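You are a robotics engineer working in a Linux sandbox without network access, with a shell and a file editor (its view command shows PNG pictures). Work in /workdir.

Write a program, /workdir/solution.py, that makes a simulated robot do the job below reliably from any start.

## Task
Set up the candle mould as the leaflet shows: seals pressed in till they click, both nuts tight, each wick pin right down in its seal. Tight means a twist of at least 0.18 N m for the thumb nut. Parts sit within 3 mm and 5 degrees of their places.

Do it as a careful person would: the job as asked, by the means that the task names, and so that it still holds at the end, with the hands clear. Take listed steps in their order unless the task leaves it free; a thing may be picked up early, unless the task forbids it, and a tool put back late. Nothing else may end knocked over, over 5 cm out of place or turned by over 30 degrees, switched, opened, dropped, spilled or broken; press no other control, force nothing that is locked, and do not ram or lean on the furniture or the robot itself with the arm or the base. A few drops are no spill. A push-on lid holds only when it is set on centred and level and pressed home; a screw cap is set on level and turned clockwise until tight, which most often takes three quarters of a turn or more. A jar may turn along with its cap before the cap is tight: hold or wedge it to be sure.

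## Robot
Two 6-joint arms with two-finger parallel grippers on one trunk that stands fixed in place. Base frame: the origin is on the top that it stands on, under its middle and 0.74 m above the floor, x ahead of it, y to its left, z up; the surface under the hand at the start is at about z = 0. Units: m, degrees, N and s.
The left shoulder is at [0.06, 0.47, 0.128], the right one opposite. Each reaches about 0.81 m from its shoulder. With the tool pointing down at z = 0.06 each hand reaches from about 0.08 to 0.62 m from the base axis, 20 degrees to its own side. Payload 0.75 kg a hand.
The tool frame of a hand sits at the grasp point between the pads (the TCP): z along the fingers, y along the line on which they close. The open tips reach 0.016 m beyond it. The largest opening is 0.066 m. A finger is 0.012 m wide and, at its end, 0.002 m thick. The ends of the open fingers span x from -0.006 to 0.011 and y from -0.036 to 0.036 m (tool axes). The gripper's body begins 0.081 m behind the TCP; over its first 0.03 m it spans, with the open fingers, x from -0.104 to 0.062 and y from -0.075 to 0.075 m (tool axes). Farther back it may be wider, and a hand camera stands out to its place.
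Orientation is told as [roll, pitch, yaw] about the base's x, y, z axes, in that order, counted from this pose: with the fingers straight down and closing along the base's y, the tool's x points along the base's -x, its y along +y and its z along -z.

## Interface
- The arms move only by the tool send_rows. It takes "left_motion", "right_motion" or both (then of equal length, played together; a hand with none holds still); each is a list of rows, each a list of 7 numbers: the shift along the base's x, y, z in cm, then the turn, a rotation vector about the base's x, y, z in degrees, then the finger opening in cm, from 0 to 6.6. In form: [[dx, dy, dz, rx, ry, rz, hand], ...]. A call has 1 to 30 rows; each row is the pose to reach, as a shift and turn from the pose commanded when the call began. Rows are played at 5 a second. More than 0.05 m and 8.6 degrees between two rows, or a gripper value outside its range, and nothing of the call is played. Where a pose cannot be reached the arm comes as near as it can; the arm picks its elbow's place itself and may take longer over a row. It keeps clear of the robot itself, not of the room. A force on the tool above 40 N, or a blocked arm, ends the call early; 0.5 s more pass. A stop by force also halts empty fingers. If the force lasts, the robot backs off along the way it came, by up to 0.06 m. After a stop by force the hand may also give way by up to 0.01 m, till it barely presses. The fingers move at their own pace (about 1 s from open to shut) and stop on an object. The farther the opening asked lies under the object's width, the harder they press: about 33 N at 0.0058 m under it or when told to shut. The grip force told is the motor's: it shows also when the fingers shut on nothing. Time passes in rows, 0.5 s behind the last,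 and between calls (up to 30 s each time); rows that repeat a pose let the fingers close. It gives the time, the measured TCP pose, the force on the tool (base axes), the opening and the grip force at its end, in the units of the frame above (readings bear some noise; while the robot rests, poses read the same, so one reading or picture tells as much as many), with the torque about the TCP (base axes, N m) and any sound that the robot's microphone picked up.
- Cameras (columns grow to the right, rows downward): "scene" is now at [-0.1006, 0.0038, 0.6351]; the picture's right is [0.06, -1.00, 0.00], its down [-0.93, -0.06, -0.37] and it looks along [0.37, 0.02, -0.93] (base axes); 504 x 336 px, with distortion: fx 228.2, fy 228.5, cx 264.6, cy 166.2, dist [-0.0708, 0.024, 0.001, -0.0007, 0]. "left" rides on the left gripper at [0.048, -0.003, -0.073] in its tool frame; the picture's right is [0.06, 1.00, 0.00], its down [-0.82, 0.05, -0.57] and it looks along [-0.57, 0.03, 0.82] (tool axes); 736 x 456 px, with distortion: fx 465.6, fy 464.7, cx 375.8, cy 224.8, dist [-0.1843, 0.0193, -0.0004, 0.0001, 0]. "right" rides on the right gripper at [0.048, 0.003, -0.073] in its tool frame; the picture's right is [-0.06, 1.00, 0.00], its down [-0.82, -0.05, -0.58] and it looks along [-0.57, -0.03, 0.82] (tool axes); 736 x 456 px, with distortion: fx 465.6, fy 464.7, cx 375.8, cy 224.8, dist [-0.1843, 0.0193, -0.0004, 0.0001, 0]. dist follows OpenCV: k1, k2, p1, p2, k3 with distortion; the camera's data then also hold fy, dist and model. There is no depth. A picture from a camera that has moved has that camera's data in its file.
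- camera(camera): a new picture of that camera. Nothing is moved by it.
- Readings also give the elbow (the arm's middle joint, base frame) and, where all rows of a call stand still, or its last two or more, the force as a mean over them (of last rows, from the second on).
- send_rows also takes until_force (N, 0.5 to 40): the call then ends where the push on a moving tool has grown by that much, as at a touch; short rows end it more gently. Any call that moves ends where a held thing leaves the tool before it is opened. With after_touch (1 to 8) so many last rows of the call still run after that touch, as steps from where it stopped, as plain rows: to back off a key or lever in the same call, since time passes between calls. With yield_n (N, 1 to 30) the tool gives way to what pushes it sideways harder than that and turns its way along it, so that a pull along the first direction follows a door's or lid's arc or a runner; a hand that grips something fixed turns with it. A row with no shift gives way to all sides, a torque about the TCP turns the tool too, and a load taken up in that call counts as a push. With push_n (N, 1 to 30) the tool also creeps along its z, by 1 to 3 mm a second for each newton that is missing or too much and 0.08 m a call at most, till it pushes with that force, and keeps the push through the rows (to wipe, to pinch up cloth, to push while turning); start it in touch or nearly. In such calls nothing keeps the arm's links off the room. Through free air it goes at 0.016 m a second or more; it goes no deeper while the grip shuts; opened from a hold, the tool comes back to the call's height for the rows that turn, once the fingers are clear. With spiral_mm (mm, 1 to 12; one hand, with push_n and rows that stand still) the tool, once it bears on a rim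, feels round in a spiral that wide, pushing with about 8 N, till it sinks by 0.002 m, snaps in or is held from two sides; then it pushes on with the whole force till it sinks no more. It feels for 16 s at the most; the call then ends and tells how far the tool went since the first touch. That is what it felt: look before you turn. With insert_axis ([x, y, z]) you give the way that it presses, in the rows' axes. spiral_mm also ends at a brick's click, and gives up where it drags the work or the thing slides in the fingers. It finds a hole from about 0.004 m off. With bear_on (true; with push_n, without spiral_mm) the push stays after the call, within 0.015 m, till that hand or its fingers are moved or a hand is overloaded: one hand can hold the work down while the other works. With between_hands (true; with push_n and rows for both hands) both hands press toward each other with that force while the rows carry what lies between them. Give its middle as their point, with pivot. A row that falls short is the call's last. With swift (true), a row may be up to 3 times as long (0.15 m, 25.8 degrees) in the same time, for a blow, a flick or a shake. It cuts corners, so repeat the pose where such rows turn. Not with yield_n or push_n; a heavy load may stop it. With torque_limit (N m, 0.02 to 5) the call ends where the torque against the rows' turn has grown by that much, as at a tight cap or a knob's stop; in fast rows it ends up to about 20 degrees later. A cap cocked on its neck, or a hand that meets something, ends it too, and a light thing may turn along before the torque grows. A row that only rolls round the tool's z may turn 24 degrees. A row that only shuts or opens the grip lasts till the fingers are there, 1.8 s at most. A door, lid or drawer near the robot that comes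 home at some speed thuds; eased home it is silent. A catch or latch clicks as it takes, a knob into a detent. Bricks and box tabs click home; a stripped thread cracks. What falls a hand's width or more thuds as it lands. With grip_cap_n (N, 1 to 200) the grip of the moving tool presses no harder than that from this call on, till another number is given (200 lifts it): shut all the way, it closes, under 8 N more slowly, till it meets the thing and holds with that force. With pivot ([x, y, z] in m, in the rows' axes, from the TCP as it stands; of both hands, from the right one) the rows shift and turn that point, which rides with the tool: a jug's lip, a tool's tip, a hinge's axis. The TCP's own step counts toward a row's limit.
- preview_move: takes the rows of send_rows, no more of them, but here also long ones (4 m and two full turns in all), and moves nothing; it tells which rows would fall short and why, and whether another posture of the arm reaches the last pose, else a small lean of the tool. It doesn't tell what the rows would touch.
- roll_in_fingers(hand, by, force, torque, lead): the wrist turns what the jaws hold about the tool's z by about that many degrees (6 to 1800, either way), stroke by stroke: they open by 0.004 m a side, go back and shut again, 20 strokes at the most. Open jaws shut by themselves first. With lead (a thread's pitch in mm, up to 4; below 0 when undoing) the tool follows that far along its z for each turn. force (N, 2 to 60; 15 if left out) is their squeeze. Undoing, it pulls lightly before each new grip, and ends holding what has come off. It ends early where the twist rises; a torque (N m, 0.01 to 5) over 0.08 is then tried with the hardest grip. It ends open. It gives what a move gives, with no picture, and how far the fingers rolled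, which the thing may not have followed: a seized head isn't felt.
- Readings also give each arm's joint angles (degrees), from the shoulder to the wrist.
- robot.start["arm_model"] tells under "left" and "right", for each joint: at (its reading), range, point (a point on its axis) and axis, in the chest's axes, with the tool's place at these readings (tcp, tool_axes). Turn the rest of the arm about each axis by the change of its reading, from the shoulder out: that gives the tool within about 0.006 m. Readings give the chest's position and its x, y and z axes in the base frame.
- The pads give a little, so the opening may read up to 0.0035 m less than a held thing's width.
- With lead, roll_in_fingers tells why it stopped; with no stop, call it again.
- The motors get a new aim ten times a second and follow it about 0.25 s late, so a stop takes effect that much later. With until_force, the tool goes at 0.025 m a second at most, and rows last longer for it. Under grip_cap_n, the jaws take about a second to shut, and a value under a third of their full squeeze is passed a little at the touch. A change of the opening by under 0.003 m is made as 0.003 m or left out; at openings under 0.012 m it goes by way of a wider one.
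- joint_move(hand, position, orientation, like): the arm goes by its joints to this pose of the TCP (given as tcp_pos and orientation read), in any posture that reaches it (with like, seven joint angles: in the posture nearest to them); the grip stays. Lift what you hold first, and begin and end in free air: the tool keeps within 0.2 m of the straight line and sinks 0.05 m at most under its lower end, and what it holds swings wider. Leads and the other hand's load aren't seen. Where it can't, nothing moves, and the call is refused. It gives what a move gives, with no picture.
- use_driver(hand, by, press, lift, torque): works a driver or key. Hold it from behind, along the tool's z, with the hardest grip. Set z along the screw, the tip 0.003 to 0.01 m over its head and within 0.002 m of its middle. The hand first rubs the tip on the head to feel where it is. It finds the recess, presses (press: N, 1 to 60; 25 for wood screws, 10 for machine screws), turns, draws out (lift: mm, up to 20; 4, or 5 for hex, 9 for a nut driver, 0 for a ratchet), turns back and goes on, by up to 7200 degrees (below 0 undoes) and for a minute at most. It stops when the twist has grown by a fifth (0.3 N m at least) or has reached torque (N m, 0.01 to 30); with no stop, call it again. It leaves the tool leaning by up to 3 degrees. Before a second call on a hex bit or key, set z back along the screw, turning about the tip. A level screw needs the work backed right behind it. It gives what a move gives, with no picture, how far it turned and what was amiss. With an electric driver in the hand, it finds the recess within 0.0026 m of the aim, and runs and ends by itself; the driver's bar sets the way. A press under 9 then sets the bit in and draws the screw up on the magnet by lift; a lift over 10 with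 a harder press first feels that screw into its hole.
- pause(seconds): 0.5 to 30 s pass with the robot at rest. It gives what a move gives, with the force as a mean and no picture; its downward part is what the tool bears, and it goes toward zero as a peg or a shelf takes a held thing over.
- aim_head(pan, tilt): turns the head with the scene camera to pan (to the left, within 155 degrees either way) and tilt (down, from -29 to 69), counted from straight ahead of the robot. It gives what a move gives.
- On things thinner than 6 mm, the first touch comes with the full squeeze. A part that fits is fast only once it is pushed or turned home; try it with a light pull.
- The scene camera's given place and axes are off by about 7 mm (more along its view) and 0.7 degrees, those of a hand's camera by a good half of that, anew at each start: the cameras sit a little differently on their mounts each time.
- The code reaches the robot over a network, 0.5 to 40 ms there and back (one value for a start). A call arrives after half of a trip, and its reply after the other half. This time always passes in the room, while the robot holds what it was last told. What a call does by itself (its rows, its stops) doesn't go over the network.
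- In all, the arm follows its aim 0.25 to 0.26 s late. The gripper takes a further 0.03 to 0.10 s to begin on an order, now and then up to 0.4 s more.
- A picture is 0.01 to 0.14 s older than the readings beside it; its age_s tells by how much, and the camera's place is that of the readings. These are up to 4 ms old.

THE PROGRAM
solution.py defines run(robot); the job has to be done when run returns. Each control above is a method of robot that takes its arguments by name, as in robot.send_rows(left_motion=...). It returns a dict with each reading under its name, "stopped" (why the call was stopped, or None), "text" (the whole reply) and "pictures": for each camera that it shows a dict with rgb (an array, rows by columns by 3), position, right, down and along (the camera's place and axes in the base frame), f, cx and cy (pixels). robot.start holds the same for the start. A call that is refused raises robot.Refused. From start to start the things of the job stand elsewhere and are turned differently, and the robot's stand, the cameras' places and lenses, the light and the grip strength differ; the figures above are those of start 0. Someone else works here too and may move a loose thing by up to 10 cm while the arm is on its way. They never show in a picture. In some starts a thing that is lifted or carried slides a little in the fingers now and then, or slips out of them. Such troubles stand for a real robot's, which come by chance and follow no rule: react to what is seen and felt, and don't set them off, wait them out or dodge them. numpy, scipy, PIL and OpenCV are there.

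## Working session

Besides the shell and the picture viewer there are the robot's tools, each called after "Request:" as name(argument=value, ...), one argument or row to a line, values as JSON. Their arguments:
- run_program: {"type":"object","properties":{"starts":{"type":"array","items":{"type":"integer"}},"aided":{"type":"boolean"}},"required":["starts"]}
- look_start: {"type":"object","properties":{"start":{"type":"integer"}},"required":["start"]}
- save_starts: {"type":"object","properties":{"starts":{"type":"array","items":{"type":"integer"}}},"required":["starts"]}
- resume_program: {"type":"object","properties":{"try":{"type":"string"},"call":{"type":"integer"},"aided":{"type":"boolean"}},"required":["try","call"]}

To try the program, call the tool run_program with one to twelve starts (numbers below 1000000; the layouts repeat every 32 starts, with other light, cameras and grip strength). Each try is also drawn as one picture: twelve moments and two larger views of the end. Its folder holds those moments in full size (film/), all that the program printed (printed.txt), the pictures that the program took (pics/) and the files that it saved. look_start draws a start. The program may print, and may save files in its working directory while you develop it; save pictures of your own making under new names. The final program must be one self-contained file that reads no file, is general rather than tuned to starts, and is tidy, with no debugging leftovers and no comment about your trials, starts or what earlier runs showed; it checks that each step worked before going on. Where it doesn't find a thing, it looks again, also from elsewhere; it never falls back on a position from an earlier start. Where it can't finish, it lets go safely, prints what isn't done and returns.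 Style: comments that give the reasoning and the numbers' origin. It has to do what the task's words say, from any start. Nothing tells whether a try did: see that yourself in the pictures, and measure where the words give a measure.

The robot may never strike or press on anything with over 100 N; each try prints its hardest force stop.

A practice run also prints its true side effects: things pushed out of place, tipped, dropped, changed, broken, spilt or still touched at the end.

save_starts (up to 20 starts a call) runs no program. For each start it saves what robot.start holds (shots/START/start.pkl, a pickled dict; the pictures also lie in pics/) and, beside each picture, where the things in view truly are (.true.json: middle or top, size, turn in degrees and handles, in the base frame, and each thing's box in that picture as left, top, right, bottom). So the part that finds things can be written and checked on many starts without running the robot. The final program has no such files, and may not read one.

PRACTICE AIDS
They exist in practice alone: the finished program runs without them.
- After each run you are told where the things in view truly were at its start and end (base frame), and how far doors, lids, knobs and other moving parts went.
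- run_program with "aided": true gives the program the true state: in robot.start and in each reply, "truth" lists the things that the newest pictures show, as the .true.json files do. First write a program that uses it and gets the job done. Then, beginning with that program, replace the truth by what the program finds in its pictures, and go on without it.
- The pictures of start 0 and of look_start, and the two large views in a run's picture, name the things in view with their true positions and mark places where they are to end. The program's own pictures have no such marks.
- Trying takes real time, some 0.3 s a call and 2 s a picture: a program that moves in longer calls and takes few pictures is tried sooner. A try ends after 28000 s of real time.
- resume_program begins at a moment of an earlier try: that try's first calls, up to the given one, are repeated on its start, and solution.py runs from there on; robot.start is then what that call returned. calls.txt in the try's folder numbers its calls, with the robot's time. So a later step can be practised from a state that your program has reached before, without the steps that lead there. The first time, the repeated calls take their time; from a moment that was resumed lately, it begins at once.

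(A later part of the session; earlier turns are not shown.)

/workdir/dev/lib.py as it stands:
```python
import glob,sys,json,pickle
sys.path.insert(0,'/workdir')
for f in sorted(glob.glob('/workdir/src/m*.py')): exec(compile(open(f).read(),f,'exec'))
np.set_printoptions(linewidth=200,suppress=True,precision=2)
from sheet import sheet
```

```bash
cd /workdir; sed -n 1,330p src/m9_job.py
```

```text
# ---------------------------------------------------------------------------
# The job
# ---------------------------------------------------------------------------

# For each kind: the height of its underside where it can first touch the mould, the height at
# which it is let go, and the push in N that seats it. A nut comes to rest where the thread
# begins. A pin is let go 14 mm high, where the fingers still clear the bridge, and then pushed down.
WAY_IN = {"seal": (BASE_TOP, SEAT_Z["seal"], 6), "tube": (43 * MM, SEAT_Z["tube"], 8),
          "pan": (POST_TOP, SEAT_Z["pan"], 6), "bridge": (POST_TOP, SEAT_Z["bridge"], 6),
          "nut": (POST_TOP, 146.5 * MM, 2), "pin": (139 * MM, 40 * MM, 0)}
LIFT = 45 * MM
HOVER = 15 * MM
# Six turns of 1.25 mm bring a nut down on the bridge. One nut alone would lever the stack up and
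# prise the seals out, so the two are tightened by turns, through these twists in N m. They are
# readings, which include 0.05 of the wrist's friction; the third thus gives the 0.18 asked for,
# and the last a margin, if the pads don't slip first (at 0.33 to 0.45, by the grip's strength).
NUT_PITCH = 1.25 * MM
NUT_TWISTS = (0.12, 0.18, 0.24, 0.3)
WIDEST_ROLL = 160 * DEG
# Where to aim, in mm, when a part has failed to go in. x is the way that the hand's camera
# looks, along which it judges least well.
SECOND_AIMS = [(0, 0), (0, 0), (1.2, 0), (-1.2, 0), (0, 0), (0, 1.2), (0, -1.2), (2.5, 0), (-2.5, 0)]


def nut_height(nut):
    return WAY_IN["nut"][1] - NUT_PITCH * nut.turned / (2 * np.pi)


class NutHold:
    """A hand at a nut on its post. `axis` is where the post stands as this arm reckons, `rolls` the
    range of the last joint that keeps clear of the other hand."""

    def __init__(self, arm, nut, axis, rolls):
        self.arm, self.nut, self.axis, self.rolls, self.twist = arm, nut, axis, rolls, 0.0

    def loosen_grip(self):
        """The twist is taken off the wrist before the fingers open."""
        if self.arm.opening == 0:
            self.arm.roll(-self.arm.lag()[5])
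            self.arm.set_fingers(38 * MM)

    def grip_anew(self):
        """The fingertips stay 3.5 mm above the nut's underside, and so above the bridge."""
        arm, height = self.arm, self.nut.pose[2, 3]
        q = joints_for(arm.shoulder, pose(FINGERS_DOWN, (*self.axis, height + 19.5 * MM)))
        self.loosen_grip()
        # Swinging back, the open fingers only have to miss the nut and the bridge.
        arm.settle(arm.tool(np.r_[q[:5], arm.q()[5]]), (0, 0, 10 * MM), 0.8 * MM + 0.3 * (height - SEAT_Z["nut"]))
        arm.roll(self.rolls[0] - arm.q()[5])
        arm.settle(arm.tool(np.r_[q[:5], arm.q()[5]]), (0, 0, 10 * MM), 0.6 * MM)
        arm.set_fingers(0)
        if abs(arm.read("opening") - 26.5 * MM) > 3 * MM:
            raise Trouble("the fingers did not close on the nut")

    def turn(self, angle, **options):
        """Turns by the angle, or as far as the wrist goes. Returns False if it was stopped."""
        arm, nut = self.arm, self.nut
        if arm.opening > 0 or arm.q()[5] > self.rolls[1] - 12 * DEG:
            self.grip_anew()
        begun = arm.q()[5]
        free = arm.roll(min(angle, self.rolls[1] - begun), **options)
        nut.turned += arm.q()[5] - begun
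        nut.pose[2, 3] = max(nut_height(nut), SEAT_Z["nut"])
        NOTE("stroke", arm.hand, nut_height(nut), nut.turned, arm.read("torque"), arm.read("opening"))  # DEV
        if nut_height(nut) < SEAT_Z["nut"] - 2 * MM:
            raise Trouble("a nut does not get tight")
        return free

    def run_down(self, above):
        """One long stroke toward a height above the bridge. Returns False if the nut is there
        already or meets resistance."""
        way = (nut_height(self.nut) - SEAT_Z["nut"] - above) / NUT_PITCH * 2 * np.pi
        return way > 10 * DEG and self.turn(way, torque_limit=0.2)

    def tighten(self, step):
        if not self.run_down(0.3 * MM):
            self.turn(step)
            # A reading's noise is 0.03 N m, so it is smoothed.
            self.twist += (-self.arm.tool(self.arm.q_read())[:3, 2] @ self.arm.read("torque") - self.twist) / 2


class Plan:
    """pick is None for a part already in hand. If not final, place is a spot on the table at
    which the part changes hands or grips."""

    def __init__(self, cost, pick, place, final):
        self.cost, self.pick, self.place, self.final = cost, pick, place, final


class Job(Bench):

    def __init__(self, robot):
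        super().__init__(robot)
        # An extra cost for each (part, arm, lean) that has led to trouble.
        self.shunned = collections.Counter()

    # ----- planning

    def allowed(self, station):
        """The controller keeps the arm off the robot by rules of its own, so it is asked."""
        if station.allowed is None:
            self.make_way_for(station.arm)
            station.allowed = station.arm.allows(station.arm.reach(station.tool))
        return station.allowed

    def free_spots(self, part, tilt, room, goal):
        """Poses at which the part could be set down with this tilt, those on its way to the goal first."""
        places, stance = TABLE[::14, ::14][self.area[::14, ::14]], part.resting(tilt)
        detour = [norm(p - part.pose[:3, 3]) + 1.5 * norm(p - goal[:3, 3]) for p in places]
        for place in places[np.argsort(detour)]:
            for yaw in [0] if part.round and not tilt else range(0, 360, 30):
                if place[0] > 0.08 and room.has_space(apply(stance, part.corners), upright(*place[:2], yaw * DEG)):
                    yield upright(*place[:2], yaw * DEG) @ stance

    def plan(self, part, x, aside=False):
        """The easiest way to get the part to its seat, x along the base."""
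        entry, release, _ = WAY_IN[part.kind]
        goal, room = self.base.pose @ upright(x, 0, 0, release), self.room(part)

        def usable(hands, at, rise, taking):
            found = {(arm, grip): best_station(arm, grip, part, at, room, grip.wide if taking else grip.loose, rise)
                     for arm, grip in hands}
            for (arm, grip), station in found.items():
                if station:
                    station.cost += self.shunned[part, arm, grip.lean]
            return {hand: station for hand, station in found.items() if station}

        def pairs(picks, places, final):
            return sorted((Plan(hand[1].cost + place.cost + (picks[hand].cost if picks[hand] else 0), picks[hand], place, final)
                           for hand, place in places.items() if hand in picks), key=lambda plan: plan.cost)

        def holds(hands):
            held = {(arm, arm.grip): None for arm in self.arms if arm.load is part}
            return held or usable(hands, part.pose, LIFT, True)

        def onward(spot):
            """The costs of the ways from a spot to the seat."""
            if part.kind == "pin" or not lying(spot):
                return [plan.cost for plan in pairs(usable(seats, spot, LIFT, True), seats, True)]
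            righting = [grip for grip in turning_grips(part) if abs(grip.lean) < 60]
            return [10 + pick.cost for pick in usable(itertools.product(self.arms, righting), spot, LIFT, True).values()]

        def relays(picks, tilt):
            picks, found = {hand: pick for hand, pick in picks.items() if abs(abs(hand[1].lean) - tilt) <= 60}, []
            for spot in self.free_spots(part, tilt, room, goal) if picks else []:
                rest = onward(spot)
                for plan in pairs(picks, usable(picks, spot, LIFT, False), False)[:3] if rest else []:
                    plan.cost += min(rest) + 5
                    found.append(plan)
                if len(found) > 20:
                    break
            return found

        rise = entry - release + HOVER
        seats = usable(itertools.product(self.arms, grips_of(part)), goal, rise, False)
        picks = holds(seats)
        plans = [] if aside else pairs(picks, usable(picks, goal, rise, False) if part.held else seats, True)
        # A cost over 10 means gaps of a few millimetres; a change of grip is safer than that.
        if not (plans and (plans[0].cost < 10 or part.kind == "pin")):
            seats = dict(sorted(seats.items(), key=lambda item: item[1].cost + item[0][1].cost)[:8])
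            fallen = tilt_of(part.pose) > 45 * DEG and part.kind in FALLEN
            grips = turning_grips(part) if fallen and part.kind != "pin" else grips_of(part, relay=True)
            picks = holds(itertools.product(self.arms, grips))
            more = [] if part.kind == "pin" else relays(picks, 0)
            if fallen and min([plan.cost for plan in more], default=np.inf) > 20:
                more += relays(picks, FALLEN[part.kind][0][0])
            plans = sorted(plans + more, key=lambda plan: plan.cost)
        for plan in plans[:20]:
            if (plan.pick is None or self.allowed(plan.pick)) and self.allowed(plan.place):
                return plan
        raise Trouble(f"no grip gets the {part.name} to its seat")

    # ----- taking up

    def lookout(self, pick):
        """Above the part and, if the fingers lean forward, back far enough for the camera to see it."""
        arm, room = pick.arm, self.room()
        pinch, backward = apply(pick.tool, PINCH), np.cross(pick.tool[:3, 1], -UP)
        options = []
        for up, back in itertools.product((LIFT, 0.065, 0.09), (0, 0.02, 0.04, 0.06)):
            tool = shifted(pick.tool, up * UP + back * backward)
            q, ray = arm.reach(tool), apply(inverse(tool @ arm.mount), pinch)
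            if q is not None:
                # The picture's upper edge is at a slope of 0.5.
                unseen = max(-ray[1] / ray[2] - 0.25, 0)
                tight = max(10 * MM - room.clearance(arm, q, Body(pick.grip.wide)), 0)
                options.append((up + back + unseen + 20 * tight, q))
        return min(options, key=lambda option: option[0])[1]

    def measure(self, part, view, play=2):
        """The pose at which a close view shows a part, or None if it isn't there. Its height is
        taken as known within `play` millimetres."""
        found = []
        for flip in (0,) if part.round else (0, np.pi):
            seen = copy.copy(part)
            seen.pose = part.pose @ pose(about_z(flip))
            turning = 5 if lying(part.pose) else 0 if part.round else 3
            for spread in (sizes(9, 9, 1.5 * play, 0, 0, turning), np.zeros(6)):
                frame = pose(p=apply(seen.pose, part.height * UP))
                fit = fit_parts(view, [seen], self.standing(part), frame, sizes(5, 5, play, 0, 0, turning), spread)
                seen.pose = fit.motion @ seen.pose
            found.append((fit.support, seen.pose))
            NOTE("measure", part.name, flip, fit.support, fit.count, seen.pose, part.pose)  # DEV
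        support, at = max(found, key=lambda item: item[0])
        return at if support > BORNE_OUT else None

    def take(self, part, pick):
        arm, grip = pick.arm, pick.grip
        arm.opening = grip.wide
        self.go(arm, self.lookout(pick))
        seen, before = self.measure(part, self.look(arm)), part.pose
        if seen is None:
            self.find_again(part)
            raise Moved(f"the {part.name} was not where it had been seen")
        # A height that seems wrong is the arm's error, so it counts for this grip alone.
        part.pose = raised(seen, before[2, 3] - seen[2, 3])
        q = arm.reach(part.pose @ inverse(before) @ pick.tool)
        if q is None or norm(gap(before, seen)[3:]) > 1 or self.room(part).clearance(arm, q, Body(grip.wide)) < MM:
            raise Trouble(f"the {part.name} needs another grip")
        at = seen @ inverse(before) @ pick.part_pose
        tool = at @ grip.pose
        arm.glide(raised(tool, LIFT))
        arm.move(arm.line(raised(tool, 12 * MM), 10 * MM) + arm.line(tool, 4 * MM, raised(tool, 12 * MM)))
        arm.settle(tool, PINCH, 0.7 * MM)
        arm.set_fingers(0)
        # The pads give by up to 3.5 mm, and a seal squashes by an eighth.
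        short = grip.width - arm.read("opening")
        NOTE("grip", part.name, short, arm.read("grip_force"), at, arm.tool())  # DEV
        if not -2 * MM < short < 4 * MM + grip.width / 6 * (part.kind == "seal"):
            arm.set_fingers(grip.wide)
            self.withdraw(arm)
            last = part.middle()
            self.find_again(part)
            raise (Moved if norm(part.middle() - last) > 5 * MM else Trouble)(f"the fingers did not close on the {part.name}")
        arm.load, arm.grip, arm.grasp, part.held = part, copy.copy(grip), inverse(at) @ arm.tool(), True
        # A pin may wedge in its block, and a new grip frees it. So whatever stands in something
        # is drawn out in steps, each a pull of under 20 N.
        for height in (10 * MM, 21 * MM, 32 * MM) if apply(before, part.corners)[:, 2].min() > 2 * MM else ():
            arm.glide(raised(tool, height), 4 * MM)
            if arm.tool()[2, 3] < tool[2, 3] + height - 7.5 * MM:
                self.let_go(arm, part.pose)
                self.withdraw(arm)
                raise Trouble(f"the {part.name} sticks")
        arm.glide(raised(tool, LIFT), 6 * MM)

    # ----- setting down

    def fit_grasp(self, arm, view):
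        """How the part sits in the fingers: much as it was taken, unless it has clearly slid along
        the pads or swung about them."""
        part, tool = arm.load, arm.tool()
        if part.kind == "seal":
            part.squash = min(1, (arm.read("opening") + 0.5 * MM) / (2 * part.r - 5.4 * MM))
        swing = 0.7 if part.kind in ("seal", "tube") else 2
        found = []
        for bonus, sigma, spread in ((0.1, sizes(1.5, 1, 1.5, 1, swing, 1), sizes(3, 1.5, 3, 0, 0, 0)),
                                     (0.0, sizes(6, 1, 6, 1, 8, 1), sizes(12, 1.5, 12, 0, 16, 0))):
            part.pose = tool @ inverse(arm.grasp)
            for _ in range(1 + (not bonus)):
                fit = fit_parts(view, [part], [], tool @ pose(p=PINCH), sigma, spread)
                part.pose, spread = fit.motion @ part.pose, spread / 6
            found.append((fit.support + bonus, part.pose))
            NOTE("grasp", part.name, fit.support, fit.count, untwist(inverse(tool @ pose(p=PINCH)) @ part.pose @ arm.grasp @ pose(p=PINCH)), part.pose)  # DEV
        support, part.pose = max(found, key=lambda item: item[0])
        if support < BORNE_OUT:
            part.pose = tool @ inverse(arm.grasp)
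        if part.kind == "pin":
            # The camera looks along the shaft, so only the tip tells how far the pin has swung.
            frame = pose(tool[:3, :3], apply(part.pose, 123 * MM * UP))
            fit = Fit(view, edges_in(view, [part], [])[0][2:], frame, sizes(0, 0, 0, 0, 5, 0) + 1e-6, sizes(0, 0, 0, 0, 7, 0))
            NOTE("tip", fit.support, fit.count, fit.x[4] / DEG)  # DEV
            if fit.support > BORNE_OUT:
                part.pose = fit.motion @ part.pose
                part.pose = fit_parts(view, [part], [], frame, sizes(1, 1, 1, 1, 1, 1), np.zeros(6), (2, 2)).motion @ part.pose
            NOTE("grasp", part.name, fit.support, fit.count, untwist(inverse(tool @ pose(p=PINCH)) @ part.pose @ arm.grasp @ pose(p=PINCH)), part.pose)  # DEV
        arm.grasp = arm.grip.pose = inverse(part.pose) @ tool

    def hover(self, place):
        """Carries the part to above its place and looks at it there. A pin is held beside the
        bridge, on the side away from the camera, so that its tip shows against the pan."""
        arm, across = place.arm, self.base.pose[:3, 1]
        tool = raised(place.part_pose @ arm.grasp, place.rise)
        if arm.load.kind == "pin":
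            tool = shifted(tool, 14 * MM * across * np.sign(across @ (place.part_pose - tool @ arm.mount)[:3, 3]))
        q = joints_for(arm.shoulder, tool)
        if q is None:
            raise Trouble(f"out of the {arm.hand} arm's reach")
        self.go(arm, q)
        view = self.look(arm)
        self.fit_grasp(arm, view)
        return view

    def has_swung(self, arm):
        before = arm.grasp
        self.fit_grasp(arm, self.look(arm))
        return abs(untwist(inverse(before) @ arm.grasp)[4]) > 1.5 * DEG

    def lower(self, arm, at, entry, push):
        """Lowers the held part to the pose `at`. It is lined up 4 mm above `entry`, the height over
        that pose at which it can first touch, and goes on in stages so that it never bears hard
        on something that blocks it. Returns whether it got down."""
        part, tool = arm.load, at @ arm.grasp
        if arm.reach(tool) is None or self.room(part).clearance(arm, arm.reach(tool), Body(arm.grip.width)) < -MM:
            raise Trouble(f"the {part.name} sits too badly in the fingers")
        above = raised(tool, entry + 4 * MM)
        arm.glide(above, 5 * MM)
        arm.settle(above, inverse(arm.grasp)[:3, 3], 0.4 * MM, 0.04 if part.round else 0.09)
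        for stage, height in enumerate(np.arange(entry - (8 if part.round else 6) * MM, 4 * MM, -22 * MM)):
            done = arm.follow(arm.line(raised(tool, height), 3 * MM))
            NOTE("stage", part.name, height, gap(raised(tool, height), arm.tool()), arm.read("force"))  # DEV
            if not done or arm.tool()[2, 3] > tool[2, 3] + height + 4 * MM:
                return False
            # Caught on one post, a long part doesn't stop the arm: it swings in the fingers, and jams lower down.
            if stage == 0 and not part.round and self.has_swung(arm):
                return False
        done = arm.press(tool, -push * UP)
        NOTE("stage", part.name, 0, gap(tool, arm.tool()), arm.read("force"))  # DEV
        return done and arm.tool()[2, 3] < tool[2, 3] + 3.5 * MM

    def withdraw(self, arm):
        """Straight up till the fingers are free to open or shut."""
        path = max((self.room().way_up(arm, arm.q(), Body(opening)) for opening in (0, OPEN)), key=len)[1:]
        if path:
            arm.move(arm.line(arm.tool(path[0]), 4 * MM) + path[1:])

    def let_go(self, arm, at):
        """The push is taken off first, or the hand would drop as the fingers open."""
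        part = arm.load
        arm.follow([arm.q()], hold=0)
        arm.set_fingers(arm.grip.loose)
```

```bash
cd /workdir; sed -n 331,640p src/m9_job.py
```

```text
        arm.load, part.held, part.pose, part.squash = None, False, at, 1.0

    def put_down(self, place):
        self.hover(place)
        self.lower(place.arm, place.part_pose, 4 * MM, 4)
        self.let_go(place.arm, place.part_pose)
        self.withdraw(place.arm)

    def mould_is_gone(self):
        support, weight, at = appraise(self.base, self.base.pose, [self.overview()], self.standing())
        NOTE("gone", support, weight, gap(self.base.pose, at))  # DEV
        return weight > 0.05 and (support < 0.3 or norm(gap(self.base.pose, at)[:2]) > 6 * MM)

    def put_in(self, place, misses):
        """Brings the held part into the mould. Returns False if it didn't go in and is back above."""
        arm, part = place.arm, place.arm.load
        entry, release, push = WAY_IN[part.kind]
        view = self.hover(place)
        if part.kind == "nut" and (np.hypot(*apply(inverse(arm.grasp), 8 * MM * UP)[:2]) > 2 * MM or tilt_of(arm.grasp) < 176 * DEG):
            raise Askew("the nut is not on the axis of the hand's roll")
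        frame = raised(place.part_pose, entry - release)
        fit = fit_parts(view, self.mould(), self.standing() + [part], frame, sizes(1.5, 1.5, 0.7, 0.05, 0.05, 0.4),
                        sizes(4, 4, 0, 0, 0, 1))
        NOTE("local", part.name, fit.support, fit.count, gap(frame, fit.motion @ frame))  # DEV
        seen = fit.support > BORNE_OUT and fit.count > 30
        if not seen and self.mould_is_gone():
            self.find_mould()
            raise Moved("the mould has been moved")
        at = (fit.motion if seen else np.eye(4)) @ place.part_pose
        at = at @ pose(p=MM * np.r_[SECOND_AIMS[misses % len(SECOND_AIMS)], 0])
        heard = len(self.link.sounds)
        down = self.lower(arm, at, entry - release, push)
        if part.kind == "seal":
            for harder in (16, 24) if down else ():
                if "snap" not in self.link.sounds[heard:]:
                    arm.press(at @ arm.grasp, -harder * UP)
                    NOTE("stage", part.name, -harder * MM, gap(at @ arm.grasp, arm.tool()), arm.read("force"))  # DEV
            down = "snap" in self.link.sounds[heard:]
        if down and (part.kind != "nut" or self.start_thread(arm)):
            return True
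        arm.glide(raised(at @ arm.grasp, place.rise), 6 * MM)
        return False

    # ----- the nuts

    def start_thread(self, arm):
        """Turns a nut that rests on its post by a third of a turn and tries it with a light pull.
        A loose one rises by 6 mm; one that holds stays, or at least shows as a force."""
        angle = min(120 * DEG, 165 * DEG - arm.aim[5])
        begun = arm.aim[5]
        free = arm.roll(angle, torque_limit=0.2)
        tool = arm.tool()
        arm.press(tool, 4 * UP)
        NOTE("pull", gap(tool, arm.tool())[:3], arm.read("force"))  # DEV
        holds = free and (arm.tool()[2, 3] < tool[2, 3] + 2 * MM or arm.read("force")[2] < -16)
        if arm.aim is None:
            arm.take_charge()
        if holds:
            arm.load.turned = angle
        else:
            arm.roll(begun - arm.aim[5])
        return holds

    def leave_on_post(self, arm, nut, x):
        """Runs a nut down to near the bridge now, while the other hand is away and the wrist has
        its whole range."""
        hold = NutHold(arm, nut, (arm.tool() @ inverse(arm.grasp))[:2, 3], (-WIDEST_ROLL, WIDEST_ROLL))
        self.let_go(arm, self.base.pose @ upright(x, 0, 0, nut_height(nut)))
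        nut.placed = True
        try:
            while hold.run_down(0.8 * MM):
                pass
        finally:
            hold.loosen_grip()
            self.withdraw(arm)

    def straddle(self, arm, nut):
        """Brings a hand's fingers round a nut, its bulky side turned from the other post."""
        outward = nut.pose[:2, 3] - self.base.pose[:2, 3]
        q = joints_for(arm.shoulder, pose(leaning(np.arctan2(outward[1], outward[0]), 0), nut.pose[:3, 3] + 45 * MM * UP))
        rolls = np.clip(q[5] + np.array([-100, 100]) * DEG, -WIDEST_ROLL, WIDEST_ROLL)
        arm.opening = 44 * MM
        self.drive(arm, np.r_[q[:5], np.clip(q[5], *rolls)])
        seen = self.measure(nut, self.look(arm), 0.4)
        if seen is None:
            raise Trouble("a nut is not to be seen on its post")
        arm.glide(pose(arm.tool()[:3, :3], (*seen[:2, 3], nut.pose[2, 3] + 23 * MM)), 5 * MM)
        return NutHold(arm, nut, seen[:2, 3], rolls)

    def tighten_nuts(self):
        """Each hand takes a nut. Both are brought to each twist before either goes on to the next."""
        nuts = sorted((p for p in self.kit if p.kind == "nut"), key=lambda p: -p.pose[1, 3])
        for _ in range(3):
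            holds = []
            try:
                self.make_way_for(self.arms[0])
                for arm, nut in zip(self.arms, nuts):
                    holds.append(self.straddle(arm, nut))
                for asked in NUT_TWISTS:
                    # From one twist to the next is about five steps; more at the end is slipping.
                    for _ in range(12 if asked == NUT_TWISTS[-1] else 200):
                        for hold in holds:
                            if hold.twist < asked:
                                hold.tighten((6 if asked == NUT_TWISTS[0] else 2) * DEG)
                    NOTE("level", asked, [hold.twist for hold in holds])  # DEV
                if min(hold.twist for hold in holds) > NUT_TWISTS[-2]:
                    return
            except Trouble as trouble:
                print(f"nuts: {trouble}")
                NOTE("trouble", str(trouble))  # DEV
            finally:
                for hold in holds:
                    hold.loosen_grip()
                for hold in holds:
                    self.withdraw(hold.arm)
            self.check_mould()
        raise Trouble("the nuts could not be tightened")

    # ----- checking

    def check_mould(self):
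        if self.view_mould()[1] is None:
            self.find_mould()

    def excess_height(self, part):
        """How much higher than its pose in the mould the part is seen, or None if it isn't seen
        there from either of two places."""
        view = None
        for _ in range(2):
            view, displaced = self.view_mould(part, view)
            if displaced is None:
                self.find_mould()
                continue
            seen = copy.copy(part)
            seen.pose = displaced @ part.pose
            fit = fit_parts(view, [seen], self.standing(part), pose(p=seen.middle()), sizes(0.8, 0.8, 6, 0.3, 0.3, 0.3),
                            sizes(1.5, 1.5, 12, 0, 0, 0))
            NOTE("seated", part.name, fit.support, fit.count, fit.x)  # DEV
            if fit.support > BORNE_OUT:
                return fit.x[2]
        return None

    def poke(self, part, excess):
        """Pushes a part that stands high in the mould down with the shut fingertips, 3 mm at a time
        so as not to bear hard on it if it sticks."""
        room = self.room(part)
        options = [best_station(arm, poke, part, part.pose, room, 0, 25 * MM) for arm in self.arms for poke in pokes_of(part)]
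        options = sorted(filter(None, options), key=lambda s: s.cost + s.grip.cost + norm(s.arm.tool()[:3, 3] - s.tool[:3, 3]) * 4)
        station = next((s for s in options[:6] if self.allowed(s)), None)
        if station is None:
            raise Trouble(f"no finger gets at the {part.name}")
        arm, above = station.arm, raised(station.tool, excess + 14 * MM)
        arm.opening = 0
        self.go(arm, arm.reach(above) if arm.reach(above) is not None else arm.reach(raised(station.tool, 25 * MM)))
        arm.settle(raised(station.tool, excess + 5 * MM), (0, 0, 16 * MM), 0.7 * MM)
        for height in [*np.arange(excess - 2 * MM, MM, -3 * MM), 0]:
            arm.press(raised(station.tool, height), -2 * UP, 1.5 * MM)
            NOTE("poke", gap(station.tool, arm.tool()), arm.read("force"))  # DEV
            if arm.tool()[2, 3] > station.tool[2, 3] + height + 2.5 * MM:
                break
        arm.glide(above)

    def check_seat(self, part):
        """A pin mostly drops into the hole in its seal, but may stay on the funnel above it and
        then gets a push. Whatever still does not sit right counts as loose again."""
        excess = self.excess_height(part)
        for _ in range(2):
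            if part.kind == "pin" and excess is not None and excess > 1.8 * MM:
                self.poke(part, excess)
                excess = self.excess_height(part)
        # Nothing can sit too low; a little of that is the error of a steep view.
        if excess is not None and -5 * MM < excess < 2.5 * MM:
            return
        part.placed = False
        if excess is None:
            self.find_again(part)
        else:
            part.pose = raised(part.pose, excess)
        raise Trouble(f"the {part.name} does not sit right")

    # ----- the leaflet's steps

    def seat(self, part, x):
        return self.base.pose @ upright(x, 0, 0, SEAT_Z[part.kind])

    def recover(self, arm, x):
        """Looks for the held part if it has left the fingers; first in its seat, if it was over that."""
        self.link.call("pause", seconds=1.5)
        if arm.read("opening") > arm.grip.width * 0.6:
            return
        part, arm.load = arm.load, None
        part.pose, part.held, part.squash = arm.tool() @ inverse(arm.grasp), False, 1.0
        print(f"The {part.name} has slipped out of the fingers.")
        if norm(gap(part.pose, self.seat(part, x))[:2]) < 8 * MM:
            part.pose, part.placed = self.seat(part, x), True
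        else:
            self.find_again(part)

    def leave_in_mould(self, arm, part, x):
        seat = self.seat(part, x)
        # A pin may not have gone all the way down.
        self.let_go(arm, raised(seat, 8 * MM * (part.kind == "pin")))
        part.placed = True
        try:
            self.withdraw(arm)
        finally:
            part.pose = seat

    def install(self, part, x):
        misses, aside = 0, False
        for _ in range(25):
            plan = None
            try:
                for arm in self.arms:
                    if arm.load:
                        self.recover(arm, x)
                if part.pose is None:
                    self.find_again(part)
                if not part.placed:
                    plan = self.plan(part, x, aside and part.held)
                    NOTE("plan", part.name, plan.cost, plan.final, plan.place.arm.hand, plan.place.grip.lean, plan.place.part_pose)  # DEV
                    aside = False
                    if plan.pick:
                        self.take(part, plan.pick)
                    if not plan.final:
                        self.put_down(plan.place)
                        continue
                    if not self.put_in(plan.place, misses):
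                        misses += 1
                        aside = misses % 4 == 0 and part.kind != "pin"
                        if misses % 2 == 0:
                            self.check_mould()
                        continue
                    (self.leave_on_post if part.kind == "nut" else self.leave_in_mould)(plan.place.arm, part, x)
                # A nut that has been screwed on has been tried by pulling on it.
                return part.turned or self.check_seat(part)
            except Lost:
                raise
            except Trouble as trouble:
                print(f"{part.name}: {trouble}")
                NOTE("trouble", str(trouble))  # DEV
                if plan and not isinstance(trouble, (Moved, Askew)):
                    self.shunned[part, plan.place.arm, plan.place.grip.lean] += 3
                aside = isinstance(trouble, Askew)
        raise Trouble(f"the {part.name} could not be put in")

    def easiest(self, jobs):
        costs = []
        for job in jobs if len(jobs) > 1 else []:
            try:
                costs.append(self.plan(*job).cost)
            except Trouble:
                costs.append(np.inf)
            if costs[-1] < 3:
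                break
        return jobs[int(np.argmin(costs or [0]))]

    def step(self, kind):
        """One step of the leaflet. Within it, whatever is easiest goes first, which also makes
        room for the rest."""
        while True:
            loose = [p for p in self.kit if p.kind == kind and not p.placed]
            if not loose:
                return
            filled = [apply(inverse(self.base.pose), p.middle())[0] for p in self.kit if p.kind == kind and p.placed]
            empty = [x for x in {"nut": (-POST_X, POST_X), "pin": SOCKET_X[::-1]}.get(kind, (0,))
                     if all(abs(x - other) > 0.02 for other in filled)]
            # The hand comes from the small end with the pins, so the far ones go in first.
            jobs = [(p, x) for p in loose for x in ([SOCKET_X[p.size]] if p.r else empty[:1 if kind == "pin" else 2])]
            self.install(*self.easiest(jobs))

    def set_aside(self, arm):
        """Puts what a hand still holds on the table, lying if it can't stand. The fingertips reach
        4 mm beyond a pin's head."""
        part, room = arm.load, self.room()
        tilt = FALLEN[part.kind][0][0] if part.kind == "pin" or abs(arm.grip.lean) > 60 else 0
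        for spot in itertools.islice(self.free_spots(part, tilt, room, arm.tool()), 200):
            at = raised(spot, 5 * MM * (part.kind == "pin"))
            place = best_station(arm, arm.grip, part, at, room, arm.grip.loose, LIFT)
            if place and self.allowed(place):
                return self.put_down(place)

    def clear_hands(self):
        for arm in self.arms:
            try:
                if arm.load:
                    self.set_aside(arm)
                self.park(arm)
            except Trouble as trouble:
                print(f"The {arm.hand} hand is not clear: {trouble}.")


def run(robot):
    job = Job(robot)
    steps = ["survey", "seal", "tube", "pan", "bridge", "nut", "tightening", "pin"]
    try:
        while steps:
            {"survey": job.survey, "tightening": job.tighten_nuts}.get(steps[0], lambda: job.step(steps[0]))()
            steps.pop(0)
        print("The mould is set up.")
    except Trouble as trouble:
        print(f"Stopped: {trouble}. Steps not done: {', '.join(steps)}.")
    job.clear_hands()
```

```bash
cd /workdir; cat dev/x16.py; cat dev/devtail.py; cat dev/fp.py; cat dev/an.py; for s in 1 3 6 10 13 20; do echo == $s; uniq -c runs/038_start$s/printed.txt | cut -c1-200; done
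```

```text
def main(robot):
    job=Job(robot); job.survey()
    rng=np.random.default_rng(int(abs(job.kit[0].pose[0,3])*1e6))
    def truths(part,near):
        T=job.link.latest.get('truth') or []; T=T if isinstance(T,list) else T['things']
        key={'seal':part.name,'tube':part.name.replace('tube','mould tube'),'nut':'thumb nut','pin':'wick pin'}[part.kind]
        return [(t['centre'],t['tilt']) for t in sorted([t for t in T if t['name']==key],key=lambda t:norm(near-t['centre']))[:1]]
    class Done(BaseException): pass
    state={}
    def put_in(place,misses):
        arm,part=place.arm,place.arm.load
        if not state['dropped']:
            room=job.room()
            for _ in range(20000):
                p=np.r_[rng.uniform(.15,.5),rng.uniform(-.3,.35),rng.uniform(.05,.16)]
                tool=pose(leaning(rng.uniform(0,6.28),rng.uniform(-110,110)*DEG),p); q=arm.reach(tool)
                tilt=tilt_of(tool@inverse(arm.grasp))/DEG
                if q is None or not state['tilt'][0]<tilt<state['tilt'][1] or leeway(arm.hand,q).min()<.1: continue
                if room.has_space(np.array([[-.03,-.03,0],[.03,.03,0]]),upright(*p[:2])) and room.clearance(arm,q,arm.body())>.02: break
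            else: print('no drop pose'); state['dropped']=True; return False
            job.go(arm,q); arm.set_fingers(arm.grip.wide); job.link.call('pause',seconds=1); arm.set_fingers(0); job.link.call('pause',seconds=2); state['dropped']=True
            job.overview(); print(len(robot.log),'DROP',part.name,'%.0f'%tilt,p*1000,truths(part,p)); raise Moved('staged')
        job.hover(place); print(len(robot.log),'READY',part.name,'lean',arm.grip.lean,'tilt %.0f'%(tilt_of(part.pose)/DEG),part.middle()*1000,truths(part,part.middle()))
        job.set_aside(arm); raise Done
    job.put_in=put_in
    order=[(0,(70,130)),(4,(60,120)),(8,(80,140)),(10,(60,120)),(2,(100,150)),(9,(80,140))]
    for i,tilts in order:
        part=job.kit[i]; state.update(dropped=False,tilt=tilts)
        x=SOCKET_X[part.size] if part.r else {'nut':POST_X*(1 if part.pose[1,3]<job.base.pose[1,3] else -1),'pin':SOCKET_X[1]}.get(part.kind,0)
        try: job.install(part,x)
        except Done: job.overview(); print('   left at',truths(part,part.middle()))
        except Trouble as e:
            print('FAILED',part.name,e)
            for a in job.arms:
                if a.load: a.set_fingers(OPEN); a.load.held=False; a.load=None
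            part.pose=upright(.8,.8)

# ---- development wrapper ----
import pickle, time, traceback, os, sys
np.set_printoptions(linewidth=250,suppress=True,precision=2)
class Rec:
    def __init__(s,r):
        s.r=r; s.start=r.start; s.Refused=r.Refused; s.log=[('start',{},s.slim(r.start))]; s.notes=[]; s.trace=open('trace.txt','w')
    def slim(s,r):
        r={k:v for k,v in r.items() if k!='text'}
        if r.get('pictures'): r['pictures']={c:{k:v for k,v in p.items() if k!='rgb'} for c,p in r['pictures'].items()}
        return r
    def dump(s):
        pickle.dump((s.log,s.notes),open('log.pkl','wb'))
    def note(s,*a):
        s.notes.append((len(s.log)-1,)+a)
        if a[0] in('plan','find','trouble'): s.dump()
        if a[0] in('plan','trouble'): print(len(s.log)-1,a[:6],'cpu %.0f'%time.process_time(),file=s.trace,flush=True)
    def __getattr__(s,name):
        f=getattr(s.r,name)
        def g(**k):
            try: r=f(**k)
            except s.Refused as e: s.log.append((name,k,{'refused':str(e)})); print('REFUSED',name,e); raise
            s.log.append((name,k,s.slim(r)))
            if r.get('stopped') and 'torque grew' not in r['stopped']: print('  [%d]'%(len(s.log)-1),r['stopped'][:150])
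            if r.get('heard') and r['heard']!='snap': print('  [%d] heard'%(len(s.log)-1),r['heard'])
            return r
        return g
def run(robot):
    global NOTE
    rec=Rec(robot); t=time.time(); NOTE=rec.note
    try: main(rec)
    except Exception: traceback.print_exc(file=sys.stdout)
    finally:
        rec.dump(); print('real %.0f cpu %.0f calls %d'%(time.time()-t,time.process_time(),len(rec.log)))
# offline feasibility of plans for fallen parts
from ft import *
r=Run(sys.argv[1]); G=r.gauge(); cal=[n for n in r.notes if n[1]=='calibration'][-1]; f=[n for n in r.notes if n[1]=='find' and not n[2]][0]
class R: start={}
def make(kind,size):
    job=Job(R); job.allowed=lambda s:True
    for name,at in f[4]: next(p for p in [job.base,job.leaflet]+job.kit if p.name==name and p.pose is None).pose=at
    pins=np.array([p.pose[:2,3] for p in job.kit if p.kind=='pin']); al=np.linalg.svd(pins-pins.mean(0))[2][0]; job.block.pose=upright(*pins.mean(0),np.arctan2(al[1],al[0]))
    x,y=job.base.pose[:2,3]; job.area=(np.abs(TABLE[..., 0] - x) < 0.36) & (np.abs(TABLE[..., 1] - y) < 0.53); job.neighbours=[Box((-200, 300), (-800, -515), (0, 110)).balls(0.02) + (x, y, 0, 0)]
    order=list(SEAT_Z); nuts=[-POST_X,POST_X]
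    for p in job.kit:
        if order.index(p.kind)<order.index(kind): p.placed=True; p.pose=job.seat(p,SOCKET_X[p.size] if p.r else nuts.pop() if p.kind=='nut' else 0)
    return job,next(p for p in job.kit if p.kind==kind and p.size==size)
rng=np.random.default_rng(1)
for kind,size,tilt in eval(sys.argv[3]):
    out=[]
    for k in range(int(sys.argv[2])):
        job,part=make(kind,size)
        while True:
            part.pose=upright(rng.uniform(.14,.52),rng.uniform(-.3,.05) if kind=='nut' else rng.uniform(-.05,.4),rng.uniform(-3.14,3.14))@part.resting(tilt)
            if not any(overlap(part,o) for o in job.standing(part)): break
        x=SOCKET_X[size] if part.r else POST_X if kind=='nut' else SOCKET_X[2]; t0=time.time(); s='(%d,%d,%d)'%(*apply(part.pose,part.mark)[:2]*100,np.arctan2(part.pose[1,2],part.pose[0,2])/DEG)
        for n in range(6):
            try: p=job.plan(part,x)
            except Trouble: s+=' FAIL'; break
            s+=' %s%d/%.0f'%(p.place.arm.hand[0],p.place.grip.lean,p.cost)
            if p.final: break
            part.pose=p.place.part_pose
        out.append(s+' %.0fs'%(time.time()-t0))
    print(kind,tilt,' | '.join(out),flush=True)
from lib import *
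exec(open('/workdir/dev/aid.py').read().split('RISE=')[0])
class Run:
    def __init__(s,name):
        s.dir=glob.glob(f'/workdir/runs/{name}')[0]; s.log,s.notes=pickle.load(open(s.dir+'/log.pkl','rb')); s.files={}
        for cam in('scene','left','right'):
            F=sorted(glob.glob(f'{s.dir}/pics/*_{cam}.png'),key=lambda f:int(f.split('/')[-1].split('_')[0])); I=[i for i,e in enumerate(s.log) if cam in (e[2].get('pictures') or {})]
            s.files.update({(i,cam):f for i,f in zip(I,F)})
    def truth(s,i):
        T=s.log[i][2].get('truth') or []; return T if isinstance(T,list) else T['things']
    def reading(s,i):
        while 'left_tcp_pos' not in s.log[i][2]: i-=1
        return s.log[i][2]
    def picture(s,i):
        cam,p=next(iter(s.log[i][2]['pictures'].items())); return cam,{**p,'rgb':cv2.imread(s.files[i,cam])[:,:,::-1].copy()}
    def view(s,i):
        cam,p=s.picture(i); n=next(n for n in s.notes if n[0]==i and n[1]=='view'); v=View(p,n[3]); v.tool=n[4]; v.cam=cam; v.i=i
        if cam!='scene': v.opening=s.reading(i)[cam+'_opening']; hide_fingers(v,v.tool,v.opening)
        return v
    def gauge(s):
        c=[n for n in s.notes if n[1]=='calibration']
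        if not c: return np.eye(4)
        for i in range(len(s.log)):
            b=[p for p in parts_from_truth(s.truth(i)) if p.kind=='base']
            if b: return c[-1][4]@inverse(b[0].pose)
        return np.eye(4)
def tw(x): return '(%s|%s)'%(' '.join('%.1f'%v for v in x[:3]/MM),' '.join('%.1f'%v for v in x[3:]/DEG))
def timeline(r,lo=0,hi=99999,skip=()):
    G=inverse(r.gauge())
    def versus(i,name,at):
        while i>0 and not r.truth(i): i-=1
        kind,size=next((v for k,v in NAMES.items() if Part(*v).name==name),(None,None))
        if kind is None: return ''
        m=apply(G@at,(0,0,Part(kind,size).height/2)); T=[t for t in r.truth(i) if NAMES.get(t['name'])==(kind,size)]
        if not T: return 'no truth'
        t=min(T,key=lambda t:norm(m-t['centre'])); return 'err %s tilt %.1f/%s'%(((m-t['centre'])/MM).round(1),tilt_of(at)/DEG,t['tilt'])
    for n in r.notes:
        i,k,a=n[0],n[1],n[2:]
        if not lo<=i<=hi or k in skip or k in('follow','offer','view'): continue
        t='%d %.0fs %s'%(i,r.reading(i)['time'],k)
        if k=='settle': print(t,a[1],tw(a[2]))
        elif k=='calibration': print(t,' '.join('%s%.1f/%.2f'%(h[0],m,s) for h,m,s in a[0]),[(o/DEG).round(1).tolist() for o,_,_ in a[1]])
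        elif k=='find': print(t,'missing',a[0],'hints',np.round(a[1],2).tolist())
        elif k=='plan': print('==',t,a[0],'cost %.1f'%a[1],*a[2:5],a[5][:3,3].round(3))
        elif k=='measure': print(t,a[0],'flip %.0f sup %.2f n %d'%a[1:4],'moved',tw(gap(a[5],a[4])),versus(i,a[0],a[4]))
        elif k=='grip': print(t,a[0],'short %.1f F %.0f'%(a[1]/MM,a[2]))
        elif k=='grasp': print(t,'sup %.2f n %d'%a[1:3],tw(a[3]),versus(i,a[0],a[4]))
        elif k=='local': print(t,'sup %.2f n %d'%a[1:3],tw(a[3]))
        elif k=='stage': print(t,'%.0f'%(a[1]/MM),tw(a[2]),a[3],r.log[i][2].get('heard',''))
        elif k=='mould': print(t,tw(a[0]),'sup %.2f n %d'%a[1:3])
        elif k=='seated': print(t,a[0],'sup %.2f n %d'%a[1:3],tw(a[3]))
        elif k=='gone': print(t,'%.2f w %.2f'%a[:2],tw(a[2]))
        elif k in('first','pull'): print(t,a[0]/MM,a[1])
        elif k=='poke': print(t,tw(a[0]),a[1])
        elif k=='wrench': print(t,'%.0f %.2f'%(a[0]/DEG,a[1]),end='; ')
        elif k=='stroke': print(t,a[0],'z %.2f turn %.0f T%.2f o%.1f'%(a[1]/MM,a[2]/DEG,a[3][2],a[4]/MM))
        else: print(t,*a)
def pics(r,idx,cols=3,scale=.7,out='/workdir/v/a.png'):
    ims=[]
    for i in idx:
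        cam,p=r.picture(i); im=cv2.resize((255*(p['rgb'][:,:,::-1]/255.)**.75).astype(np.uint8),(736,456)); cv2.putText(im,'%d %s'%(i,cam),(4,20),0,.7,(0,255,255),2); ims.append(im)
    sheet(ims,cols,out,scale)
if __name__=='__main__':
    r=Run(sys.argv[1]); a=[int(x) for x in sys.argv[2:4]]; timeline(r,*a,skip=sys.argv[4].split(',') if len(sys.argv)>4 else ())
== 1
      1 69 DROP small seal 79 [175.42 172.69  86.29] [([0.212, 0.177, 0.017], 93)]
      1 small seal: staged
      1 The small seal has slipped out of the fingers.
     23 small seal: no grip gets the small seal to its seat
      1 FAILED small seal the small seal could not be put in
      1 128 DROP medium tube 61 [363.48 339.31 108.04] [([0.376, 0.381, 0.02], 90)]
      1 medium tube: staged
      1 The medium tube has slipped out of the fingers.
      1 155 READY medium tube lean -50 tilt 1 [309.5  -21.08  92.1 ] [([0.304, -0.023, 0.093], 179)]
      1    left at []
      1   [178] heard thud
      1 183 DROP nut 105 [ 428.47 -274.35  136.75] []
      1 nut: staged
      1 The nut has slipped out of the fingers.
      1 nut: the nut was not where it had been seen
      1 214 READY nut lean 0 tilt 0 [ 309.79 -125.51  176.08] []
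      1    left at []
      1   [240] heard thud, thud
      1 245 DROP pin 112 [334.83 289.49 135.61] []
      1 pin: staged
      1 The pin has slipped out of the fingers.
     24 pin: no grip gets the pin to its seat
      1 FAILED pin the pin could not be put in
      1   [263] heard thud
      1 268 DROP large seal 102 [363.46 306.37 141.82] []
      1 large seal: staged
      1 The large seal has slipped out of the fingers.
      1 289 READY large seal lean -50 tilt 1 [309.3  -74.99  44.37] []
      1   [295] stopped in row 6 (left hand): the force on the tool passed its limit at 40 N (the readings are from after the stop); the commanded pose is now the mea
      1 large seal: the left arm was stopped
      1 302 READY large seal lean -50 tilt 1 [312.84 -78.54  50.72] []
      1    left at []
      1   [326] heard thud
      1 331 DROP nut 109 [438.59 -82.41 149.01] []
      1 nut: staged
      1 The nut has slipped out of the fingers.
      1 351 READY nut lean 0 tilt 4 [ 309.27 -126.91  167.38] []
      1    left at []
      1 real 1172 cpu 127 calls 363
== 3
      1 92 DROP small seal 78 [153.   295.93  77.24] [([0.113, 0.287, 0.014], 0)]
      1 small seal: staged
      1 The small seal has slipped out of the fingers.
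      1 111 READY small seal lean -20 tilt 2 [310.72  27.26  48.5 ] [([0.307, 0.028, 0.049], 4)]
      1    left at [([0.401, 0.042, 0.014], 0)]
      1   [135] heard thud
      1 140 DROP medium tube 69 [308.18 252.52 157.33] [([0.363, 0.421, 0.02], 90)]
      1 medium tube: staged
      1 The medium tube has slipped out of the fingers.
      1 163 READY medium tube lean -50 tilt 1 [305.45 -24.74  90.13] [([0.302, -0.024, 0.091], 179)]
      1    left at [([0.4, -0.029, 0.038], 180)]
      1   [186] heard thud
      1 191 DROP nut 83 [ 408.59 -204.13  146.59] [([0.459, -0.289, 0.008], 180)]
      1 nut: staged
      1 The nut has slipped out of the fingers.
      1 253 READY nut lean 0 tilt 0 [ 308.   -127.07  174.87] [([0.305, -0.125, 0.175], 0)]
      1    left at [([0.401, -0.134, 0.008], 0)]
      1   [284] heard thud
      1 289 DROP pin 96 [226.05 263.11 152.56] [([0.436, 0.284, 0.072], 1)]
      1 pin: staged
      1 The pin has slipped out of the fingers.
     24 pin: no grip gets the pin to its seat
      1 FAILED pin the pin could not be put in
      1   [308] heard thud
      1 313 DROP large seal 108 [310.33 152.42 132.2 ] [([0.343, 0.189, 0.014], 180)]
      1 large seal: staged
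      1 The large seal has slipped out of the fingers.
     23 large seal: no grip gets the large seal to its seat
      1 FAILED large seal the large seal could not be put in
      1   [402] heard thud
      1 407 DROP nut 86 [ 410.11 -221.92  135.97] [([0.401, -0.134, 0.008], 0)]
      1 nut: staged
      1 The nut has slipped out of the fingers.
      1 469 READY nut lean 0 tilt 1 [ 305.87 -130.06  172.98] [([0.303, -0.128, 0.173], 0)]
      1    left at [([0.303, -0.128, 0.173], 0)]
      1 real 1589 cpu 245 calls 470
== 6
      1 74 DROP small seal 74 [158.11 221.39 107.49] [([0.074, 0.24, 0.014], 180)]
      1 small seal: staged
      1 The small seal has slipped out of the fingers.
      1 small seal: the small seal was not where it had been seen
      1 152 READY small seal lean 30 tilt 1 [302.24  31.75  44.86] [([0.307, 0.028, 0.045], 1)]
      1    left at [([0.199, 0.037, 0.014], 0)]
      1   [176] heard thud
      1 181 DROP medium tube 71 [154.31 243.19 142.12] [([0.231, 0.338, 0.02], 90)]
      1 medium tube: staged
      1 The medium tube has slipped out of the fingers.
      1 199 READY medium tube lean 50 tilt 0 [300.07 -19.35  92.65] [([0.304, -0.022, 0.094], 0)]
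      1    left at [([0.2, -0.033, 0.038], 0)]
      1   [223] stopped in row 7 (right hand): the held thing left the tool; the commanded pose is now the measured one
      1 nut: the right arm was stopped
      1 The nut has slipped out of the fingers.
      1   [245] heard thud
      1 250 DROP nut 93 [ 193.98 -196.25  159.99] [([0.123, -0.08, 0.008], 180)]
      1 nut: staged
      1 The nut has slipped out of the fingers.
     22 nut: no grip gets the nut to its seat
      1 FAILED nut the nut could not be put in
     25 pin: no grip gets the pin to its seat
      1 FAILED pin the pin could not be put in
      1 no drop pose
      1 411 READY large seal lean 20 tilt 1 [299.19 -75.78  45.5 ] [([0.304, -0.078, 0.046], 0)]
      1    left at [([0.199, -0.136, 0.014], 0)]
      1   [435] heard thud
      1 440 DROP nut 93 [ 344.12 -286.41  108.09] [([0.357, -0.297, 0.014], 90)]
      1 nut: staged
      1 The nut has slipped out of the fingers.
      1 480 READY nut lean 0 tilt 1 [ 300.43 -125.18  173.99] [([0.306, -0.127, 0.174], 0)]
      1    left at [([0.339, -0.206, 0.008], 0)]
      1 real 1499 cpu 232 calls 492
== 10
      1 small seal: the small seal was not where it had been seen
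      1   [87] heard thud
      1 92 DROP small seal 72 [291.08 307.49 138.43] [([0.334, 0.43, 0.017], 94)]
      1 small seal: staged
      1 The small seal has slipped out of the fingers.
      1 110 READY small seal lean -40 tilt 0 [301.48  23.99  45.73] [([0.303, 0.026, 0.047], 1)]
      1    left at [([0.199, 0.006, 0.014], 0)]
      1 140 DROP medium tube 72 [164.57 159.37 114.01] [([0.211, 0.221, 0.02], 90)]
      1 medium tube: staged
      1 The medium tube has slipped out of the fingers.
     24 medium tube: no grip gets the medium tube to its seat
      1 FAILED medium tube the medium tube could not be put in
      1   [252] heard thud
      1 257 DROP nut 84 [ 232.35 -270.97  122.01] [([0.262, -0.326, 0.008], 0)]
      1 nut: staged
      1 The nut has slipped out of the fingers.
      1 276 READY nut lean 0 tilt 0 [ 301.94 -129.85  173.24] [([0.306, -0.127, 0.173], 0)]
      1    left at [([0.269, -0.203, 0.008], 0)]
      1   [302] heard thud
      1 307 DROP pin 73 [176.16 103.46 156.58] [([0.112, 0.03, 0.005], 87)]
      1 pin: staged
      1 The pin has slipped out of the fingers.
      1 328 READY pin lean -65 tilt 0 [288.99 -24.27 218.69] [([0.293, -0.023, 0.218], 1)]
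      1    left at [([0.197, -0.118, 0.005], 87)]
      1 358 DROP large seal 105 [ 259.56 -280.22   95.54] [([0.283, -0.282, 0.014], 180)]
      1 large seal: staged
      1 The large seal has slipped out of the fingers.
      1 407 READY large seal lean 60 tilt 1 [301.3  -79.97  46.21] [([0.306, -0.08, 0.046], 4)]
      1    left at [([0.124, 0.112, 0.014], 0)]
      1   [449] heard thud
      1 454 DROP nut 90 [ 261.17 -297.68  129.69] [([0.258, -0.287, 0.014], 90)]
      1 nut: staged
      1 The nut has slipped out of the fingers.
      1 491 READY nut lean 0 tilt 0 [ 301.56 -130.56  174.5 ] [([0.305, -0.128, 0.175], 0)]
      1    left at [([0.408, -0.132, 0.008], 0)]
      1 real 1390 cpu 146 calls 500
== 13
      1 87 DROP small seal 70 [213.84 215.25  60.57] [([0.175, 0.21, 0.014], 0)]
      1 small seal: staged
      1 The small seal has slipped out of the fingers.
      1 108 READY small seal lean -20 tilt 1 [302.93  27.65  47.48] [([0.305, 0.029, 0.047], 1)]
      1    left at [([0.198, -0.028, 0.014], 0)]
      1 139 DROP medium tube 81 [236.75 227.22 104.09] [([0.237, 0.211, 0.02], 90)]
      1 medium tube: staged
      1 The medium tube has slipped out of the fingers.
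      1 161 READY medium tube lean -40 tilt 0 [301.48 -23.49  93.22] [([0.303, -0.022, 0.093], 0)]
      1    left at [([0.407, 0.04, 0.038], 0)]
      1   [184] heard thud
      1 189 DROP nut 92 [ 433.62 -220.39  140.69] [([0.43, -0.21, 0.014], 90)]
      1 nut: staged
      1 The nut has slipped out of the fingers.
      1 228 READY nut lean 0 tilt 1 [ 302.39 -128.13  174.28] [([0.305, -0.127, 0.174], 0)]
      1    left at [([0.268, -0.205, 0.008], 0)]
      1   [255] heard thud
      1 260 DROP pin 95 [218.34 268.93 129.29] [([0.242, 0.181, 0.005], 87)]
      1 pin: staged
      1 The pin has slipped out of the fingers.
      1 281 READY pin lean -65 tilt 1 [291.68 -24.77 217.62] [([0.293, -0.024, 0.217], 1)]
      1    left at [([0.26, 0.163, 0.005], 87)]
      1   [303] heard thud
      1 308 DROP large seal 101 [211.56 324.21 155.04] [([0.213, 0.441, 0.014], 0)]
      1 large seal: staged
      1 The large seal has slipped out of the fingers.
      1 331 READY large seal lean -30 tilt 0 [298.53 -78.38  47.01] [([0.3, -0.077, 0.047], 1)]
      1    left at [([0.197, -0.136, 0.014], 0)]
      1 379 DROP nut 92 [278.36 325.08  87.29] [([0.26, 0.303, 0.008], 0)]
      1 nut: staged
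      1 The nut has slipped out of the fingers.
      1 400 READY nut lean 0 tilt 0 [302.33  67.66 181.94] [([0.305, 0.069, 0.182], 0)]
      1    left at [([0.337, 0.146, 0.008], 0)]
      1 real 1367 cpu 150 calls 409
== 20
      1   [69] heard thud
      1 74 DROP small seal 90 [151.64  -8.36 153.45] [([0.13, 0.124, 0.014], 180)]
      1 small seal: staged
      1 The small seal has slipped out of the fingers.
      1 134 READY small seal lean 30 tilt 0 [309.08  27.58  47.25] [([0.305, 0.025, 0.048], 1)]
      1    left at [([0.4, 0.039, 0.014], 0)]
      1 165 DROP medium tube 69 [321.96 302.87 123.55] [([0.242, 0.224, 0.02], 90)]
      1 medium tube: staged
      1 The medium tube has slipped out of the fingers.
     24 medium tube: no grip gets the medium tube to its seat
      1 FAILED medium tube the medium tube could not be put in
      1   [183] stopped in row 7 (right hand): the held thing left the tool; the commanded pose is now the measured one
      1 nut: the right arm was stopped
      1 The nut has slipped out of the fingers.
      1   [205] heard thud
      1 210 DROP nut 82 [413.84 -80.68 138.99] [([0.416, -0.097, 0.008], 180)]
      1 nut: staged
      1 The nut has slipped out of the fingers.
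      1 273 READY nut lean 0 tilt 1 [ 307.59 -125.73  169.52] [([0.305, -0.127, 0.17], 1)]
      1    left at [([0.305, -0.127, 0.17], 1)]
      1   [293] heard thud
      1 298 DROP pin 95 [334.32 326.85 128.02] [([0.436, 0.285, 0.072], 1)]
      1 pin: staged
      1 The pin has slipped out of the fingers.
     24 pin: no grip gets the pin to its seat
      1 FAILED pin the pin could not be put in
      1   [424] heard thud
      1 440 DROP large seal 128 [270.46 247.23 146.63] [([0.464, 0.129, 0.024], 109)]
      1 large seal: staged
      1 The large seal has slipped out of the fingers.
      1 FAILED large seal not found: large seal
     25 nut: no grip gets the nut to its seat
      1 FAILED nut the nut could not be put in
      1 real 1674 cpu 343 calls 489
```

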